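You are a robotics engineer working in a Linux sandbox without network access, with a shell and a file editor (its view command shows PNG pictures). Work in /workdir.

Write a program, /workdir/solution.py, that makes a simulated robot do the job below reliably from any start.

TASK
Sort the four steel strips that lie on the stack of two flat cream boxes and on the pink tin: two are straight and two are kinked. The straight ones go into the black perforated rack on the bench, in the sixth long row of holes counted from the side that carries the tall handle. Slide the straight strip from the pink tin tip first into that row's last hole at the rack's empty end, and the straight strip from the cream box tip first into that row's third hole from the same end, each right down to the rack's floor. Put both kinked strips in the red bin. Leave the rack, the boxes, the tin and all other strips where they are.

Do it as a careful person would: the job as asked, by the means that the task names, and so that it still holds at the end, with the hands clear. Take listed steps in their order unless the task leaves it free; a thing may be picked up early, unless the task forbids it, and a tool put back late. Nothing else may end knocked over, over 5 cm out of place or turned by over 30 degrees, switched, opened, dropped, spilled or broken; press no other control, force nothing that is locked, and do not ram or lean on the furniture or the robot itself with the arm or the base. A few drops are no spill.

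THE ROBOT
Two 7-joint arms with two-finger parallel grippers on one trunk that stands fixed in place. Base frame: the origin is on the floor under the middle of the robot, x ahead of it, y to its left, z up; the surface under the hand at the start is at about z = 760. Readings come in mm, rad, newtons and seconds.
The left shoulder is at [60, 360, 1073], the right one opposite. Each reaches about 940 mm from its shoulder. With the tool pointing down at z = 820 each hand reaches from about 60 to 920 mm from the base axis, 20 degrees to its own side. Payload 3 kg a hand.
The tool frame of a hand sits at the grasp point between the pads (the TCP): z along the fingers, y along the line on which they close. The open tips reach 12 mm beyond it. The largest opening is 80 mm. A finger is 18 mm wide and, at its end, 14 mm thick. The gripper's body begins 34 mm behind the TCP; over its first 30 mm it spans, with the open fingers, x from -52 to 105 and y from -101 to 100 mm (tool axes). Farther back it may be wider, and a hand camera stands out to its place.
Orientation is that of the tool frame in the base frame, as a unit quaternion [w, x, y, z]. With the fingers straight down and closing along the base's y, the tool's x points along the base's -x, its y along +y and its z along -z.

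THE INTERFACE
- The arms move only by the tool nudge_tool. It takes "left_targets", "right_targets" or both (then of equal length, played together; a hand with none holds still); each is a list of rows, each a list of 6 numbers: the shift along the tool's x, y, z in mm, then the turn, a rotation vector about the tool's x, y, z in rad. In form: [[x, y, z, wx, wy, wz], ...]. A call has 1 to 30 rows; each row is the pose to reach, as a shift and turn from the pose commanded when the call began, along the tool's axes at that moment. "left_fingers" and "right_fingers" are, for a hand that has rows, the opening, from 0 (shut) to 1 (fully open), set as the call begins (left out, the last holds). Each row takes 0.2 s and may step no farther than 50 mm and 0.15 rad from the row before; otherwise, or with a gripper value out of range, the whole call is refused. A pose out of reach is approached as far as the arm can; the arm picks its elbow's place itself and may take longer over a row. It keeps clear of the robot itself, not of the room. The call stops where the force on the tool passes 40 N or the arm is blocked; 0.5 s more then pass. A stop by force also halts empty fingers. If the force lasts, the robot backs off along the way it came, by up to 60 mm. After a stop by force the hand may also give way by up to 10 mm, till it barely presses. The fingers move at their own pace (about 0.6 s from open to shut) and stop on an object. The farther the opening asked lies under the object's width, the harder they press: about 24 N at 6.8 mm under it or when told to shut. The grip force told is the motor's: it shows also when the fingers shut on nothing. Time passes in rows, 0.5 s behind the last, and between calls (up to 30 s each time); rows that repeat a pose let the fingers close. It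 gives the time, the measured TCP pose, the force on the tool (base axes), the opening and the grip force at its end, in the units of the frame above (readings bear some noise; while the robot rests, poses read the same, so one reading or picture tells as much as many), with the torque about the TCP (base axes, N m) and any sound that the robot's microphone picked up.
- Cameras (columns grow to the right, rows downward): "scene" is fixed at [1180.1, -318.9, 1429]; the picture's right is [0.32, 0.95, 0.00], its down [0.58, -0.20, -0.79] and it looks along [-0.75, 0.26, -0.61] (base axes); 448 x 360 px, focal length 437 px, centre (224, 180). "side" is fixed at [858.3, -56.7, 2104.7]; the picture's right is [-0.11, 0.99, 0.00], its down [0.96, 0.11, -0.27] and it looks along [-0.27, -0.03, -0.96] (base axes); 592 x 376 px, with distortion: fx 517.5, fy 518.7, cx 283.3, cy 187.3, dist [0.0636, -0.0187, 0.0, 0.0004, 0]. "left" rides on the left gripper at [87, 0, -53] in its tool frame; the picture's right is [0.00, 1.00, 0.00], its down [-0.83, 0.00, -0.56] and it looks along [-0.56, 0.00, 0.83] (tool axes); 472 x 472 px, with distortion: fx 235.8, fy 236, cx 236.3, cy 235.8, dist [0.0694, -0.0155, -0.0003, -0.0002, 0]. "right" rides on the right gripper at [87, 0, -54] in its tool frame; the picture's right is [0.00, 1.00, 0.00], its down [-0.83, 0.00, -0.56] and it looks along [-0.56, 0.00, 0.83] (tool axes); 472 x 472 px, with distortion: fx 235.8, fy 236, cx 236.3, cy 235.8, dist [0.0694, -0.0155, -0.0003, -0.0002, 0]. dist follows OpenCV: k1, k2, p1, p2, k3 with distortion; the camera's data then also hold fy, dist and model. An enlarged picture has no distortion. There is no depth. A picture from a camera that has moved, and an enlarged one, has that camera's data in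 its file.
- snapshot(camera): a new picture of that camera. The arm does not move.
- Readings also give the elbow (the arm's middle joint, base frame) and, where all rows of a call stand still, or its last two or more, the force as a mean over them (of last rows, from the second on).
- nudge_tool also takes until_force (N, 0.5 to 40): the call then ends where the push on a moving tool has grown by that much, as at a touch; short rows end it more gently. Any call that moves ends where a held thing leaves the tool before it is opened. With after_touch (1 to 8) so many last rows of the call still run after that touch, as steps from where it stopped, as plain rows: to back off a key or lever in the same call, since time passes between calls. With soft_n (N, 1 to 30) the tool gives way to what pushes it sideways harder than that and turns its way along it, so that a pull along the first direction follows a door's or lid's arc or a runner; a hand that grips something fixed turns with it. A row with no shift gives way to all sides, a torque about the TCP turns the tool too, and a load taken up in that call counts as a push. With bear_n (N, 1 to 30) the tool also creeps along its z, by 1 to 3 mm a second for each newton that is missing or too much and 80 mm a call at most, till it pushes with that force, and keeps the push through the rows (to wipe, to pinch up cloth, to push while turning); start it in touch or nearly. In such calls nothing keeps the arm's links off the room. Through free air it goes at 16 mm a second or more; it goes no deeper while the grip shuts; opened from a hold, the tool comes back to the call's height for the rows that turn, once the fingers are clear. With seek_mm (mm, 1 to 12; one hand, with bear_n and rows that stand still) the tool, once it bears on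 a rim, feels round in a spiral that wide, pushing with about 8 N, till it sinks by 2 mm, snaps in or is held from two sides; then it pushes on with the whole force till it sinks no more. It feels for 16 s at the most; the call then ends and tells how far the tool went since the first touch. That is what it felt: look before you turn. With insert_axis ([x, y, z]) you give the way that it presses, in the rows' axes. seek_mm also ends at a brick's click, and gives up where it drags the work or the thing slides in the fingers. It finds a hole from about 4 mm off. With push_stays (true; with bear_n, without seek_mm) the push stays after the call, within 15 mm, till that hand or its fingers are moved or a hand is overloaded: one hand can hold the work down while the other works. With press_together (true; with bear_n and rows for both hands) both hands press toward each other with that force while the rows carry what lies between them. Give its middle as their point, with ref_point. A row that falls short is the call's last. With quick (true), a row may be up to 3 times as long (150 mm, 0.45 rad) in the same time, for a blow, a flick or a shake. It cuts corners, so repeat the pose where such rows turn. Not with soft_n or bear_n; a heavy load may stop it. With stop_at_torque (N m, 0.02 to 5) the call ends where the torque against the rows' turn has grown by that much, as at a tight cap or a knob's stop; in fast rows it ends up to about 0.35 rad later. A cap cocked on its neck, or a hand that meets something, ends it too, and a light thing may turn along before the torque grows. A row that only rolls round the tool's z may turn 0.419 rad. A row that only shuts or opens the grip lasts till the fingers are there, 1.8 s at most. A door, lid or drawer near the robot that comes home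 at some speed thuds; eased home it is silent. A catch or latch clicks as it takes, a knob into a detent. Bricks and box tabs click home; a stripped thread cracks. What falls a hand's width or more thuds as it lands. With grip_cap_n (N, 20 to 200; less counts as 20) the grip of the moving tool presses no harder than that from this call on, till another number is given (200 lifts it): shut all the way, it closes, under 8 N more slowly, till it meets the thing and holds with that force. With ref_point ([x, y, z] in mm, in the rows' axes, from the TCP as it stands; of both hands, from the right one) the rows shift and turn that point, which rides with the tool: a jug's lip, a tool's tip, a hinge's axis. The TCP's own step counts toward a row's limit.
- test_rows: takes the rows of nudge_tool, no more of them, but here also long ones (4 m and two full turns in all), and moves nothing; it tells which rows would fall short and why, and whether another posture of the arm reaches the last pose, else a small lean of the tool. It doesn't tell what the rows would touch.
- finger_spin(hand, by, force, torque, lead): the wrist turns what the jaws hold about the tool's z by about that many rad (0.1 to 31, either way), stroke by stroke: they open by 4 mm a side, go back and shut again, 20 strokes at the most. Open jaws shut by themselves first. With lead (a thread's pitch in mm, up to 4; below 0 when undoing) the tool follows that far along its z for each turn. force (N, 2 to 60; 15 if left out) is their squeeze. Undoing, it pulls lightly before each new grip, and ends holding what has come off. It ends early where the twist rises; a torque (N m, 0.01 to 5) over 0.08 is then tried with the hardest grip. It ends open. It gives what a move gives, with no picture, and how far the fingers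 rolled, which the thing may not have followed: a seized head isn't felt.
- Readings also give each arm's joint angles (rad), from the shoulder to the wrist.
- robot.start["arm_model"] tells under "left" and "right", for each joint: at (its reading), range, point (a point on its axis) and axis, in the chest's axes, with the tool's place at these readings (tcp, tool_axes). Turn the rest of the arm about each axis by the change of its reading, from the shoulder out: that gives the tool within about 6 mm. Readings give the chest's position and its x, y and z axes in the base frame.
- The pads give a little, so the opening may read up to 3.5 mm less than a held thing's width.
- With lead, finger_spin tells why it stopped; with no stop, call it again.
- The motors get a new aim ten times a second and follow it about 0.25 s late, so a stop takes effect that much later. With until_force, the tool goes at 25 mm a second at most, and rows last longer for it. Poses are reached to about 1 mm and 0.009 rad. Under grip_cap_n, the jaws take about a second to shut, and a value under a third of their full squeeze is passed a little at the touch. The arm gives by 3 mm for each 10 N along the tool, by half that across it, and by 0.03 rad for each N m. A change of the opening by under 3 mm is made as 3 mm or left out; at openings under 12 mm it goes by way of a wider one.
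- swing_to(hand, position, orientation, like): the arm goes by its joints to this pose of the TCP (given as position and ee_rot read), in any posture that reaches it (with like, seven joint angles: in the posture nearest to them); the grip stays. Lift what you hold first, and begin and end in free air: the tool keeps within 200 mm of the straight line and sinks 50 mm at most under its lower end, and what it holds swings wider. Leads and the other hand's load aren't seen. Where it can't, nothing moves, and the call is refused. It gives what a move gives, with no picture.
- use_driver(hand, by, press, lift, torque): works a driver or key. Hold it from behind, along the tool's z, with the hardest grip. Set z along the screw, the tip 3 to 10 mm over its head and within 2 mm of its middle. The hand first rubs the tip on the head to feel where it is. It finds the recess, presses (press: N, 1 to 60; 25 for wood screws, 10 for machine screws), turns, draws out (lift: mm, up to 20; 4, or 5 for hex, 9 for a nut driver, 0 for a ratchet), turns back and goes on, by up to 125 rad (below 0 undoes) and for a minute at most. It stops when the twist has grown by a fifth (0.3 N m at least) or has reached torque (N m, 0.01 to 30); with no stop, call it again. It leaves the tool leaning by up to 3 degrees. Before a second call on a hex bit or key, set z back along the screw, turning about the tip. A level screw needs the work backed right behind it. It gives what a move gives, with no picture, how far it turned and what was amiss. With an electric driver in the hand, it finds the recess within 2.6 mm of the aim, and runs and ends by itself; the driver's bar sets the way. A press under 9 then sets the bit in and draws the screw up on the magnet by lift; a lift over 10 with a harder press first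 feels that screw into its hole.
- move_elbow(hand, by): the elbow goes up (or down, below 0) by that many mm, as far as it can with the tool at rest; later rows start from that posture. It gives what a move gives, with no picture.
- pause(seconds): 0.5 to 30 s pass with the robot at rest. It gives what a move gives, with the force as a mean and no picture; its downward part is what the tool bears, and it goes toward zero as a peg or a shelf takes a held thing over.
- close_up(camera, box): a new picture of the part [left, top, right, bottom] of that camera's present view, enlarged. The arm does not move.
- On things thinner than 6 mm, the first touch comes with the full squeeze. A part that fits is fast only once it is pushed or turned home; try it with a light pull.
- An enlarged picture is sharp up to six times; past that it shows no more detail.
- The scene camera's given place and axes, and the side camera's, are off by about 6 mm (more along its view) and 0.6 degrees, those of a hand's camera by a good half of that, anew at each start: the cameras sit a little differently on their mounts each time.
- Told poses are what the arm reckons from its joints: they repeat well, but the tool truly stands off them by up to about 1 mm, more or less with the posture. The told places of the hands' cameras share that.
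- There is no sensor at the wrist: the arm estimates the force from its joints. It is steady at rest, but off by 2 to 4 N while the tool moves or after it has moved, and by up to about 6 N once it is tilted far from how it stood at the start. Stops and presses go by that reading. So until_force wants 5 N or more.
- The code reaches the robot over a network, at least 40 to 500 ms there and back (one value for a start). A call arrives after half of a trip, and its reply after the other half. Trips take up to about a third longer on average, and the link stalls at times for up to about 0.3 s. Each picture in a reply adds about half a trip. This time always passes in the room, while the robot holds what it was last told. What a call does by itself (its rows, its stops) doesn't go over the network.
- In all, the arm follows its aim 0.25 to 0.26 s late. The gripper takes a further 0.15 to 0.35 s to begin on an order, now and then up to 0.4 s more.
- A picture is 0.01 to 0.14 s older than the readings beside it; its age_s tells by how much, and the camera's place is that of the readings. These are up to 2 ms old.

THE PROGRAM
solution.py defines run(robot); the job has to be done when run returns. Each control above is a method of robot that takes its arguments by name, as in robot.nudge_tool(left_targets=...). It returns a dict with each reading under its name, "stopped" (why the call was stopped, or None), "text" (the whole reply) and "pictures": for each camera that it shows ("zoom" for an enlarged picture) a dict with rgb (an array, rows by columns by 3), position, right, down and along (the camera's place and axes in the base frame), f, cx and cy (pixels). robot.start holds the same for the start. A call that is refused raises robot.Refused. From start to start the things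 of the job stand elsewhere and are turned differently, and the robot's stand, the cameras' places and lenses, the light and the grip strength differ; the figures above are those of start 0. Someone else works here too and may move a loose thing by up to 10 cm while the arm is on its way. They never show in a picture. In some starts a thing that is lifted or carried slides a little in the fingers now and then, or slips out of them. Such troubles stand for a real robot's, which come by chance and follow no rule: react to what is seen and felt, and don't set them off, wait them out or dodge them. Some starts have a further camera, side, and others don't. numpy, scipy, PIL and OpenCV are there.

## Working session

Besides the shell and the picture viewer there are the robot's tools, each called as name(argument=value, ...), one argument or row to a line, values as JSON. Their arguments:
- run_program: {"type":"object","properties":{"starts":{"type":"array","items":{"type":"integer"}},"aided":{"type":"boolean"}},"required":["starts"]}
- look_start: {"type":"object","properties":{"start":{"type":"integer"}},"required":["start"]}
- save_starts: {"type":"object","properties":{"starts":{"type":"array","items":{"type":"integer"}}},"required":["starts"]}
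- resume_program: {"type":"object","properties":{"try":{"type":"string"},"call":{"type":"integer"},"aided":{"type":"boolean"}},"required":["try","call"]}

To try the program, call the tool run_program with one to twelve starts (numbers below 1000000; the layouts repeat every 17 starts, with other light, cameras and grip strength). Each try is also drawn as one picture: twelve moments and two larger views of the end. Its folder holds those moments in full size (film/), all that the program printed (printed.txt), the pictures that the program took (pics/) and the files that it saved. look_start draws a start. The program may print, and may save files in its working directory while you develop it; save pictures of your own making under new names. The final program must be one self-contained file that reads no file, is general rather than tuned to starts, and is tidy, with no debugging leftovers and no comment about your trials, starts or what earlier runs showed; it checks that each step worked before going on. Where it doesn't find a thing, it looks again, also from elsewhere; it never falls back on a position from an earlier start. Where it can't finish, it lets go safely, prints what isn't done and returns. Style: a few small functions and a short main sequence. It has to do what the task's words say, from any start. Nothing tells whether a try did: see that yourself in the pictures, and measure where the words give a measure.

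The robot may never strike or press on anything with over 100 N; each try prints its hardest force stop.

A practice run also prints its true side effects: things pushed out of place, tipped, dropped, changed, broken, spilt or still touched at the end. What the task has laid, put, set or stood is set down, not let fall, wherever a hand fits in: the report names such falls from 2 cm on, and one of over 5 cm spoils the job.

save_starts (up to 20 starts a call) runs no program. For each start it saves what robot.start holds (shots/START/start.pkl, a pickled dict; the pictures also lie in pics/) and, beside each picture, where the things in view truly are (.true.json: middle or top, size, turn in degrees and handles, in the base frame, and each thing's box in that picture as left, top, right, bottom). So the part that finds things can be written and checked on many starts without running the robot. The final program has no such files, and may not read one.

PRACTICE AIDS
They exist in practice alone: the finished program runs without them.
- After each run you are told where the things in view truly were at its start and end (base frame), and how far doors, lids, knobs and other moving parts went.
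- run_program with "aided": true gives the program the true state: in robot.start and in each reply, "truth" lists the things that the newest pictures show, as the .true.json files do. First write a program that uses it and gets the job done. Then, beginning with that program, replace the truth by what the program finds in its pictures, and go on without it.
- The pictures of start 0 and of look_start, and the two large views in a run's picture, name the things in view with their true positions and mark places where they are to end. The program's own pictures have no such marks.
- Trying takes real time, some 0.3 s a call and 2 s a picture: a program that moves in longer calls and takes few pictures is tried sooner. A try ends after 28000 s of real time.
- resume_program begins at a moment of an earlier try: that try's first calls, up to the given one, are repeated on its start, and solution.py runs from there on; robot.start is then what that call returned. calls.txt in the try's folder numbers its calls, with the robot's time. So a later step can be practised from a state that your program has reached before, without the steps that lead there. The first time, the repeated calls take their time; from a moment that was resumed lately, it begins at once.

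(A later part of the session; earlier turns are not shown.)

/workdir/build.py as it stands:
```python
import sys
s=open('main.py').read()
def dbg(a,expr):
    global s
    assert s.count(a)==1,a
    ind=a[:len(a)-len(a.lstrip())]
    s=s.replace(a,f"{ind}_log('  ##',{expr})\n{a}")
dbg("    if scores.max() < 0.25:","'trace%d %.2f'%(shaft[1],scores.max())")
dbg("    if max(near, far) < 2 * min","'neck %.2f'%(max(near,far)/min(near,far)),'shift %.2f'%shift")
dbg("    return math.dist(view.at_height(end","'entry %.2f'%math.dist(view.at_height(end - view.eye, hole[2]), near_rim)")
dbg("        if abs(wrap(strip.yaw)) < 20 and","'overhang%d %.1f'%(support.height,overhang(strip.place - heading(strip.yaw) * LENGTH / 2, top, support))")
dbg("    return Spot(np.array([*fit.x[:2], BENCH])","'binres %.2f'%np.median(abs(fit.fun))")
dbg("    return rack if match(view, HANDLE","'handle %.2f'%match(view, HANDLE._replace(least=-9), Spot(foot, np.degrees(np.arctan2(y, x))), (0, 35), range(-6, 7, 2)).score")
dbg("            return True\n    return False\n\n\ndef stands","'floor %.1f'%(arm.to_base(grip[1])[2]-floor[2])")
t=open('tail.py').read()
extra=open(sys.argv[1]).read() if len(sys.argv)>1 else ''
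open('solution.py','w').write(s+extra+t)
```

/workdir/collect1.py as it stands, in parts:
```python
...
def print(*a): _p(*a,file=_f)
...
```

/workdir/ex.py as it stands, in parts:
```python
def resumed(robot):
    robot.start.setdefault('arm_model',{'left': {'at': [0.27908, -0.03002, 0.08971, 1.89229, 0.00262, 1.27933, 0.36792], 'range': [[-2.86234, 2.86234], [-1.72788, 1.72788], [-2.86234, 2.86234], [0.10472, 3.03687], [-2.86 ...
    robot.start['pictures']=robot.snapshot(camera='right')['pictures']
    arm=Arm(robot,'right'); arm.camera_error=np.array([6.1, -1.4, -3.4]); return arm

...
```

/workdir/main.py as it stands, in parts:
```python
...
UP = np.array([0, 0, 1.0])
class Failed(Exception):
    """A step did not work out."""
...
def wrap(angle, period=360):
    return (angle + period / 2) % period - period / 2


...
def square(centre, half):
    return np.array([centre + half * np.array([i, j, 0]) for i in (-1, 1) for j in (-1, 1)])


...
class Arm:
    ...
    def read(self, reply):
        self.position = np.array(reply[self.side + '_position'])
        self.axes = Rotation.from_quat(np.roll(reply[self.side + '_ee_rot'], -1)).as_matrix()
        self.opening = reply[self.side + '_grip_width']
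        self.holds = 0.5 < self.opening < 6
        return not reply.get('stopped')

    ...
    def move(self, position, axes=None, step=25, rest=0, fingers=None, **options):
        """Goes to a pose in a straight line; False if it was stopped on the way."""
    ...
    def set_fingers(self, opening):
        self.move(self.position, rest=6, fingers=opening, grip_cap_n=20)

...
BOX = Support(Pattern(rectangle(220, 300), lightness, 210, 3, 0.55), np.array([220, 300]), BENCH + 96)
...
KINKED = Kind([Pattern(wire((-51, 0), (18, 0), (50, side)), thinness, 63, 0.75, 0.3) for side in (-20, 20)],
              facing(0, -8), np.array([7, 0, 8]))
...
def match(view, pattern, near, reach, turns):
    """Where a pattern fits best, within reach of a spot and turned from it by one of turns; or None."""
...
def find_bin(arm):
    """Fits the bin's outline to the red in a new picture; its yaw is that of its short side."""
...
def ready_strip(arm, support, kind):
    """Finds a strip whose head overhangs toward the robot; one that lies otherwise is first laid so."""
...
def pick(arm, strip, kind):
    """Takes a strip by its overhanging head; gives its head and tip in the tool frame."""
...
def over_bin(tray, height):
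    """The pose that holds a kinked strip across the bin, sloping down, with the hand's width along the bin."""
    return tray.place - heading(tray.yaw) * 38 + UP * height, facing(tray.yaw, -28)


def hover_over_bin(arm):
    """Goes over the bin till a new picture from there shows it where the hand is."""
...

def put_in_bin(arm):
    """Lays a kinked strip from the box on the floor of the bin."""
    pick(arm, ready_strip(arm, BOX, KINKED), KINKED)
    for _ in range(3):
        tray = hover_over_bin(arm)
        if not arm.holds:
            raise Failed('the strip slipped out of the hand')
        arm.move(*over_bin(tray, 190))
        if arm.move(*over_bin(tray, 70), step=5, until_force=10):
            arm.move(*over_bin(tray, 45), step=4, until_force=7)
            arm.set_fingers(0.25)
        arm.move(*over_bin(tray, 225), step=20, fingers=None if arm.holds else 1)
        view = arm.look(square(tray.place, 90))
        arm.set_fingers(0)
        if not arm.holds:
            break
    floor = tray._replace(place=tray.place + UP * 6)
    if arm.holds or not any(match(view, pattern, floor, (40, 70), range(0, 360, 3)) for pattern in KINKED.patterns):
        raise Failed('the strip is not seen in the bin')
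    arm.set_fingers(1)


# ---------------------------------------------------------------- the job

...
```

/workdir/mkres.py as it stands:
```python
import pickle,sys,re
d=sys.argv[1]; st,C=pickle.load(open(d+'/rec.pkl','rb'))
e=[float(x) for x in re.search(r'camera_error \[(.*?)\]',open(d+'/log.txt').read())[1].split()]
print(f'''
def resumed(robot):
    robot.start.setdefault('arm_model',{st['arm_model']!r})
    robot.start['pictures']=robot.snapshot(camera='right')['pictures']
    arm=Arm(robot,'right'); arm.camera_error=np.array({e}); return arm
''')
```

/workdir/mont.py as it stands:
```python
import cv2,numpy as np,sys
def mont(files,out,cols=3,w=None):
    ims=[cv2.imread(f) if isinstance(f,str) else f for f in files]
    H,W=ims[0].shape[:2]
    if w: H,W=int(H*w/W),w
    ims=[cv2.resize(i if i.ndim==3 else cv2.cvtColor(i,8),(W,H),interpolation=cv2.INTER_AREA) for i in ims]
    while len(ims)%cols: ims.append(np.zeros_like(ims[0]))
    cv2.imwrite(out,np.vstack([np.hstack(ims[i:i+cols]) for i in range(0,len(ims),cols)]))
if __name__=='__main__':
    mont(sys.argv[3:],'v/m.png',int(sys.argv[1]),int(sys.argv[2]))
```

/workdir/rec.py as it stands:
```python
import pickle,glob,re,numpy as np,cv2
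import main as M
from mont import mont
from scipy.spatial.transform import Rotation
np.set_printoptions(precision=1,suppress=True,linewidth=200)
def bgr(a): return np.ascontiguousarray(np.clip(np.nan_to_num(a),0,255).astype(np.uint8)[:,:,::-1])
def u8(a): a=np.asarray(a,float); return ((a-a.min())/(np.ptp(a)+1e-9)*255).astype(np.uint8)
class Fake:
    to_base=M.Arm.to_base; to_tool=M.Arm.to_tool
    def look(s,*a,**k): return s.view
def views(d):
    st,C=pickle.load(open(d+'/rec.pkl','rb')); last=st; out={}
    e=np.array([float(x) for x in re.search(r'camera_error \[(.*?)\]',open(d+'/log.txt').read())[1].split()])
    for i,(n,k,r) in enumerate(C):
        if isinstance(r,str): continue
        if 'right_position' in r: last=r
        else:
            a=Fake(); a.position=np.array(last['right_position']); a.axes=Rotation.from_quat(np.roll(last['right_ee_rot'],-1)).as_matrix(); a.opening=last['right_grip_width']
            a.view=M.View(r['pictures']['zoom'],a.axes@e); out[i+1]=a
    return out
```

View /workdir/o1.png

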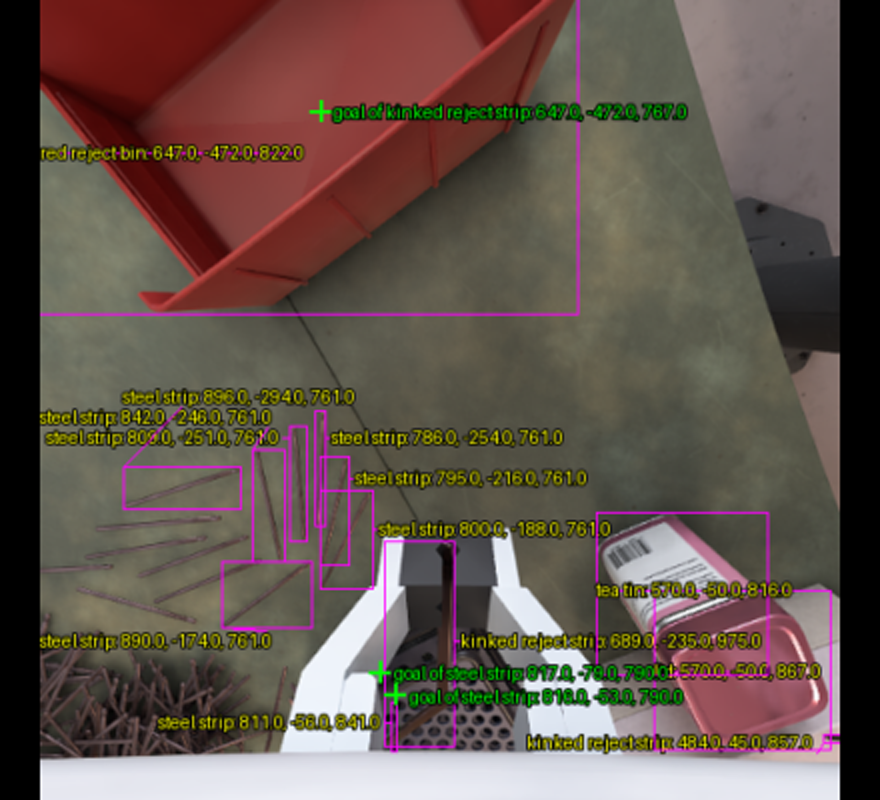

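```bash
cd /workdir && for d in runs/011_* runs/015_*; do echo -n "${d:14}: "; grep "measure_grip" $d/log.txt | sed 's/  >> measure_grip //; s/  */ /g; s/\[\[ */[/; s/\]\]/]/; s/\] \[/|/' | awk '{printf "%s ", $0}' | cut -c1-230; echo; done | grep -v '^$'
```

```text
1002: 
1003: 
1004: 
1005: 
1006: 
1007: 
1008: 
1009: 
1010: 
1011: 
1012: 
1013: 
1013: [-4.3 -0.2 3.7|72.6 0.8 74.5] [-4.5 0. 3.5|73.1 0.6 73.6] [-4.5 0.5 3.5|71.1 1.3 75.8] 
1014: [-4.8 -0.5 3.2|73.3 0.6 72.6] [-4.8 1. 3.2|72.8 -0.8 73.1] [-4.6 -0.5 3.3|72. 0.5 74.3] 
1015: [-4.4 1. 3.5|72.2 0.5 74.5] [-4.6 1. 3.3|72.8 1.5 73.5] [-4.4 1.5 3.5|73.5 1.5 73.1] 
1016: [-5. 1. 3. |71.1 1. 74.6] [-4.8 0.5 3.2|70.3 1.2 75.8] [-5.4 1.3 2.7|72.1 0.8 72.8] [-5.4 0. 2.7|72.3 0.9 72.6] 
1017: [-5.2 -0. 2.8|73.1 0. 72. ] [-5.2 0.5 2.8|73.1 -0.8 72. ] [-5.2 -1. 2.8|71. 0.8 74.4] [-5.2 -0.5 2.8|71.9 0.3 73.3] 
1030: [-5.6 0.5 2.5|73. -1. 71.4] [-5.4 -0.7 2.6|72.4 -0.7 72.4] [-5.4 0.5 2.7|72. -0.5 72.9] [-5.2 0.5 2.8|72.2 -1. 73. ] 
```

```bash
cd /workdir && grep -o ">> [a-z_]*" runs/011_start1012/log.txt | sort | uniq -c | tr '\n' ' '; echo; for d in runs/011_*; do echo -n "${d:14}: "; grep -E ">> (held|measure|in_hand|locate_h)" $d/log.txt | sed 's/  >> [a-z_]* //; s/  */ /g; s/\[\[ */[/; s/\]\]/]/; s/\] \[/|/; s/score.*//' | awk '{printf "%s ", $0}' | cut -c1-250; echo; done | grep -v '^$'
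```

```text
      2 >> aim       1 >> camera_error       2 >> enter       6 >> find_below       4 >> find_bin       2 >> find_rack       4 >> find_strip       2 >> head_first       3 >> held_strip       4 >> pick       2 >> put_in_bin       2 >> put_in_rack       2 >> sink      10 >> trace 
1002: [-4.8 0.7 3.7|72.6 0.7 73.9] [-5. 0.5 3.5|72.6 0.2 73.5] [-5.2 0.2 0.8|70.5 1.1 72.9] 
1003: [-5. 0.7 3.5|70.7 -0.3 75.5] [-4.8 0.7 3.7|70.9 -0.3 75.7] [-4.8 0.5 1.2|71.2 0.5 72.9] [-4.6 -0.2 1.3|71.1 0.5 73.3] 
1004: [-4.8 0.5 3.7|71.8 0.2 74.7] [-5. 1.3 3.5|71.4 -0.3 74.8] [-5. 0.7 1. |71.9 0.7 71.8] [-5.2 0.5 0.8|72.4 0.5 70.8] 
1005: [-5.4 0.2 3.2|71.3 1.3 74.2] [-5.4 0.7 3.2|71.5 1.3 73.9] [-4.3 0.3 1.7|71.7 1. 73.5] [-4.1 0. 1.9|72.3 0.8 73.1] 
1006: [-4.8 0.7 3.7|71.6 0.2 74.9] [-5. 0.3 3.5|71.2 -0.3 75. ] [-5.2 -0. 0.8|71. 0.8 72.4] [-5. 0.2 1. |70.9 0.5 72.8] 
1007: [-4.6 -0. 3.8|72.8 -0.5 74. ] [-4.6 0.2 1.3|73.3 -0.3 71. ] [-4.8 0.8 1.2|72.6 -0.8 71.4] 
1008: [-5.6 -0.8 3. |69.7 0.3 75.5] [-4.3 -0.7 1.7|72.4 0.6 72.7] 
1009: [-5.5 -0.2 3. |69.2 -0.3 76. ] [-5.7 -0.5 2.8|68.8 0.5 76.1] [-5.2 -0.5 0.8|69.8 0.5 73.6] [-5. -0.5 1. |70.2 0.3 73.5] 
1010: 
1011: [-5. 0.7 3.5|72.1 -0.6 74. ] [-4.6 1.2 3.8|72.9 -0.6 73.9] [-5. 0.5 1. |72.1 -0.6 71.5] [-5.2 0.5 0.8|71.5 -1.1 71.9] 
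1012: [-5.2 0.8 3.3|71.2 -0.3 74.6] [-5. 0.5 3.5|71.2 -0. 75. ] [-4.5 0. 1.5|70.2 0.8 74.6] 
1013: [-4.6 0.8 3.9|71.5 1.5 75.4] [-5. 0.2 3.5|70.9 2.1 75.3] 
```

```bash
cd /workdir && python3 - <<'E'
from rec import *
a=cv2.imread('runs/016_start1015/film.png'); a=cv2.resize(a[760:1000,840:1080],(600,600),interpolation=cv2.INTER_CUBIC)
V=views('runs/015_start1015'); b=bgr(V[91].view.rgb); n=len(b); print(n)
b=cv2.resize(b[int(.62*n):int(.95*n),int(.12*n):int(.45*n)],(600,600),interpolation=cv2.INTER_CUBIC)
o=np.hstack([a,b]); cv2.imwrite('o1.png',(255*(o/255.)**0.6).astype(np.uint8))
E
```

```text
472
```

View /workdir/o1.png

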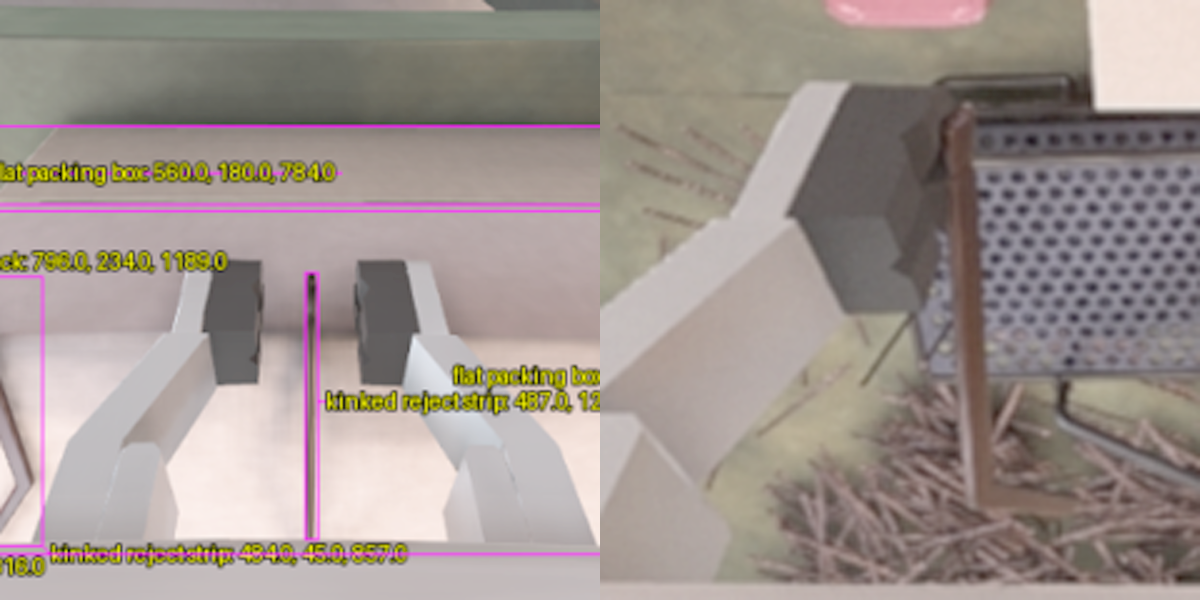

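```bash
cd /workdir && python3 mkres.py runs/015_start1015 > ex.py && cat >> ex.py <<'E'
def run(robot):
    arm=resumed(robot); tray=find_bin(arm); tray=tray._replace(yaw=45 + wrap(tray.yaw - 45, 180))
    look=lambda: robot.close_up(camera='right',box=[126,230,346,450])
    arm.move(*over_bin(tray, 190)); arm.move(*over_bin(tray, 70), step=5, until_force=10); look()
    arm.move(*over_bin(tray, 45), step=4, until_force=7); look()
    for i in range(2):
        arm.set_fingers(0.25); look()
        robot.pause(seconds=3); look()
        arm.set_fingers(0); look()
    arm.set_fingers(0.25)
E
python3 build.py ex.py
```

```text
(no output)
```

resume_program(
  try="015_start1015",
  call=86,
)

```text
start 1015: the program ran to its end; ended at 192 s after 20 calls; force stops 0; side effects: none; picture: runs/018_start1015/film.png
truly, at the start (base frame, mm): steel strip middle [567.0, -60.0, 877.0], turned 0.0 degrees; rack hole 48 in row 6 top [817.0, -79.0, 790.0], turned -88.0 degrees; steel strip middle [484.0, 195.0, 857.0], turned 0.0 degrees; rack hole 46 in row 6 top [816.0, -53.0, 790.0], turned -88.0 degrees; kinked reject strip middle [484.0, 45.0, 857.0], turned 0.0 degrees; red reject bin middle [647.0, -472.0, 822.0], turned 97.0 degrees; kinked reject strip middle [484.0, 115.0, 857.0], turned 0.0 degrees; flat packing box middle [560.0, 180.0, 832.0], turned -90.0 degrees; lid middle [570.0, -50.0, 867.0], turned -90.0 degrees; perforated coating rack middle [796.0, 234.0, 1189.0], turned -88.0 degrees; flat packing box middle [560.0, 180.0, 784.0], turned -90.0 degrees; tea tin middle [570.0, -50.0, 816.0], turned -90.0 degrees
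truly, at the end (base frame, mm): steel strip middle [817.0, -84.0, 841.0], turned 85.0 degrees; rack hole 48 in row 6 top [817.0, -79.0, 790.0], turned -88.0 degrees; steel strip middle [811.0, -56.0, 841.0], turned 27.0 degrees; rack hole 46 in row 6 top [816.0, -53.0, 790.0], turned -88.0 degrees; kinked reject strip middle [484.0, 45.0, 857.0], turned 0.0 degrees; red reject bin middle [647.0, -468.0, 823.0], turned 97.0 degrees; kinked reject strip middle [654.0, -465.0, 765.0], turned 104.0 degrees; steel strip middle [786.0, -254.0, 761.0], turned 57.0 degrees; steel strip middle [809.0, -251.0, 761.0], turned 64.0 degrees; steel strip middle [842.0, -246.0, 761.0], turned 70.0 degrees; steel strip middle [896.0, -294.0, 761.0], turned -8.0 degrees; steel strip middle [795.0, -216.0, 761.0], turned 49.0 degrees; steel strip middle [800.0, -188.0, 761.0], turned 36.0 degrees; steel strip middle [932.0, -275.0, 761.0], turned -22.0 degrees; steel strip middle [925.0, -236.0, 761.0], turned -6.0 degrees; steel strip middle [954.0, -261.0, 761.0], turned -18.0 degrees
```

```bash
cd /workdir && sed -E 's/ t [0-9.]+ \[.*\] w//; s/_tool|_to//' runs/018*/log.txt | tr '\n' ';' | cut -c1-1800; ls runs/018*/pics | grep png | tr '\n' ' '; python3 -c "
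from mont import mont; import glob
mont(sorted(glob.glob('runs/018*/pics/*zoom*.png'))[1:],'o1.png',4,300)"
```

```text
1 snapshot;2 close_up;  ## binres 1.19;  >> find_bin Spot([ 645.7 -471.3  760. ] yaw 96.8 score 0.00);3 nudge 0.8 42.6  ;4 nudge 0.5 42.0  ;5 close_up;6 nudge 0.8 42.0  ;7 close_up;8 nudge 20.0 0.1  ;9 close_up;10 pause 20.0 0.1  ;11 close_up;12 nudge 0.0 0.1  ;13 close_up;14 nudge 20.0 0.0  ;15 close_up;16 pause 20.0 0.1  ;17 close_up;18 nudge 0.3 0.0  ;19 close_up;20 nudge 20.2 0.1  ;
112_right.png 113_zoom.png 117_zoom.png 119_zoom.png 122_zoom.png 124_zoom.png 126_zoom.png 129_zoom.png 131_zoom.png 133_zoom.png 
```

View /workdir/o1.png

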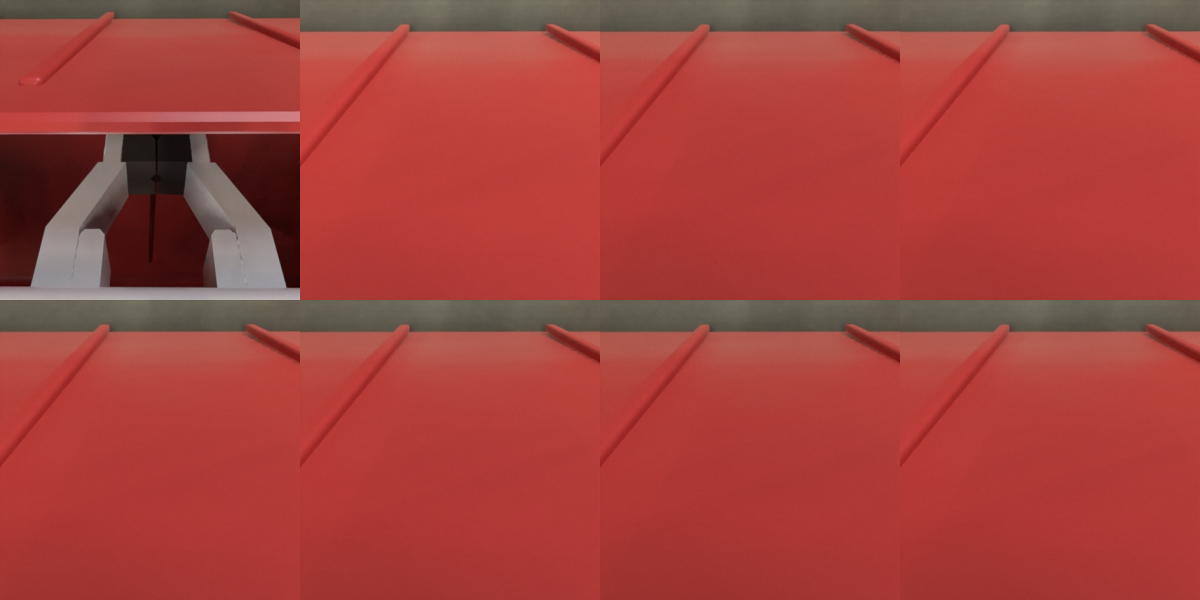

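```bash
cd /workdir && cat > ed.py <<'E'
s=open('main.py').read()
def rep(a,b,n=1):
    global s
    assert s.count(a)==n,(a,s.count(a))
    s=s.replace(a,b); open('main.py','w').write(s)
def between(a,b,new):
    global s
    i=s.index(a); j=s.index(b,i); s=s[:i]+new+s[j:]; open('main.py','w').write(s)
E
python3 - <<'E'
from ed import *
rep("""        self.holds = 0.5 < self.opening < 6
""","""        squeezing = reply[self.side + '_gripper_force'] > 8
        self.holds = (0.15 if squeezing else 0.7) < self.opening < 6  # a strip on its edge sinks into the pads
""")
between("def put_in_bin(arm):","# ---------------------------------------------------------------- the job",'''def lay_down(arm, tray):
    """Lets go at the bin's floor, till shutting the fingers shows that the strip does not cling to a pad."""
    for height in (45, 52, 43, 52, 43):
        arm.move(*over_bin(tray, height), step=4, until_force=7)
        arm.set_fingers(0.25)
        arm.set_fingers(0)
        if not arm.holds:
            return


def put_in_bin(arm):
    """Lays a kinked strip from the box on the floor of the bin."""
    pick(arm, ready_strip(arm, BOX, KINKED), KINKED)
    for _ in range(3):
        tray = hover_over_bin(arm)
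        if not arm.holds:
            raise Failed('the strip slipped out of the hand')
        arm.move(*over_bin(tray, 190))
        if arm.move(*over_bin(tray, 70), step=5, until_force=10):
            lay_down(arm, tray)
        arm.move(*over_bin(tray, 225), step=20)
        if not arm.holds:
            break
    else:
        raise Failed('the strip cannot be laid in the bin')
    arm.set_fingers(1)
    view, floor = arm.look(square(tray.place, 90)), tray._replace(place=tray.place + UP * 6)
    if not any(match(view, pattern, floor, (40, 70), range(0, 360, 3)) for pattern in KINKED.patterns):
        raise Failed('the strip is not seen in the bin')


''')
E
python3 build.py; cp main.py main_v3.py
```

```text
(no output)
```

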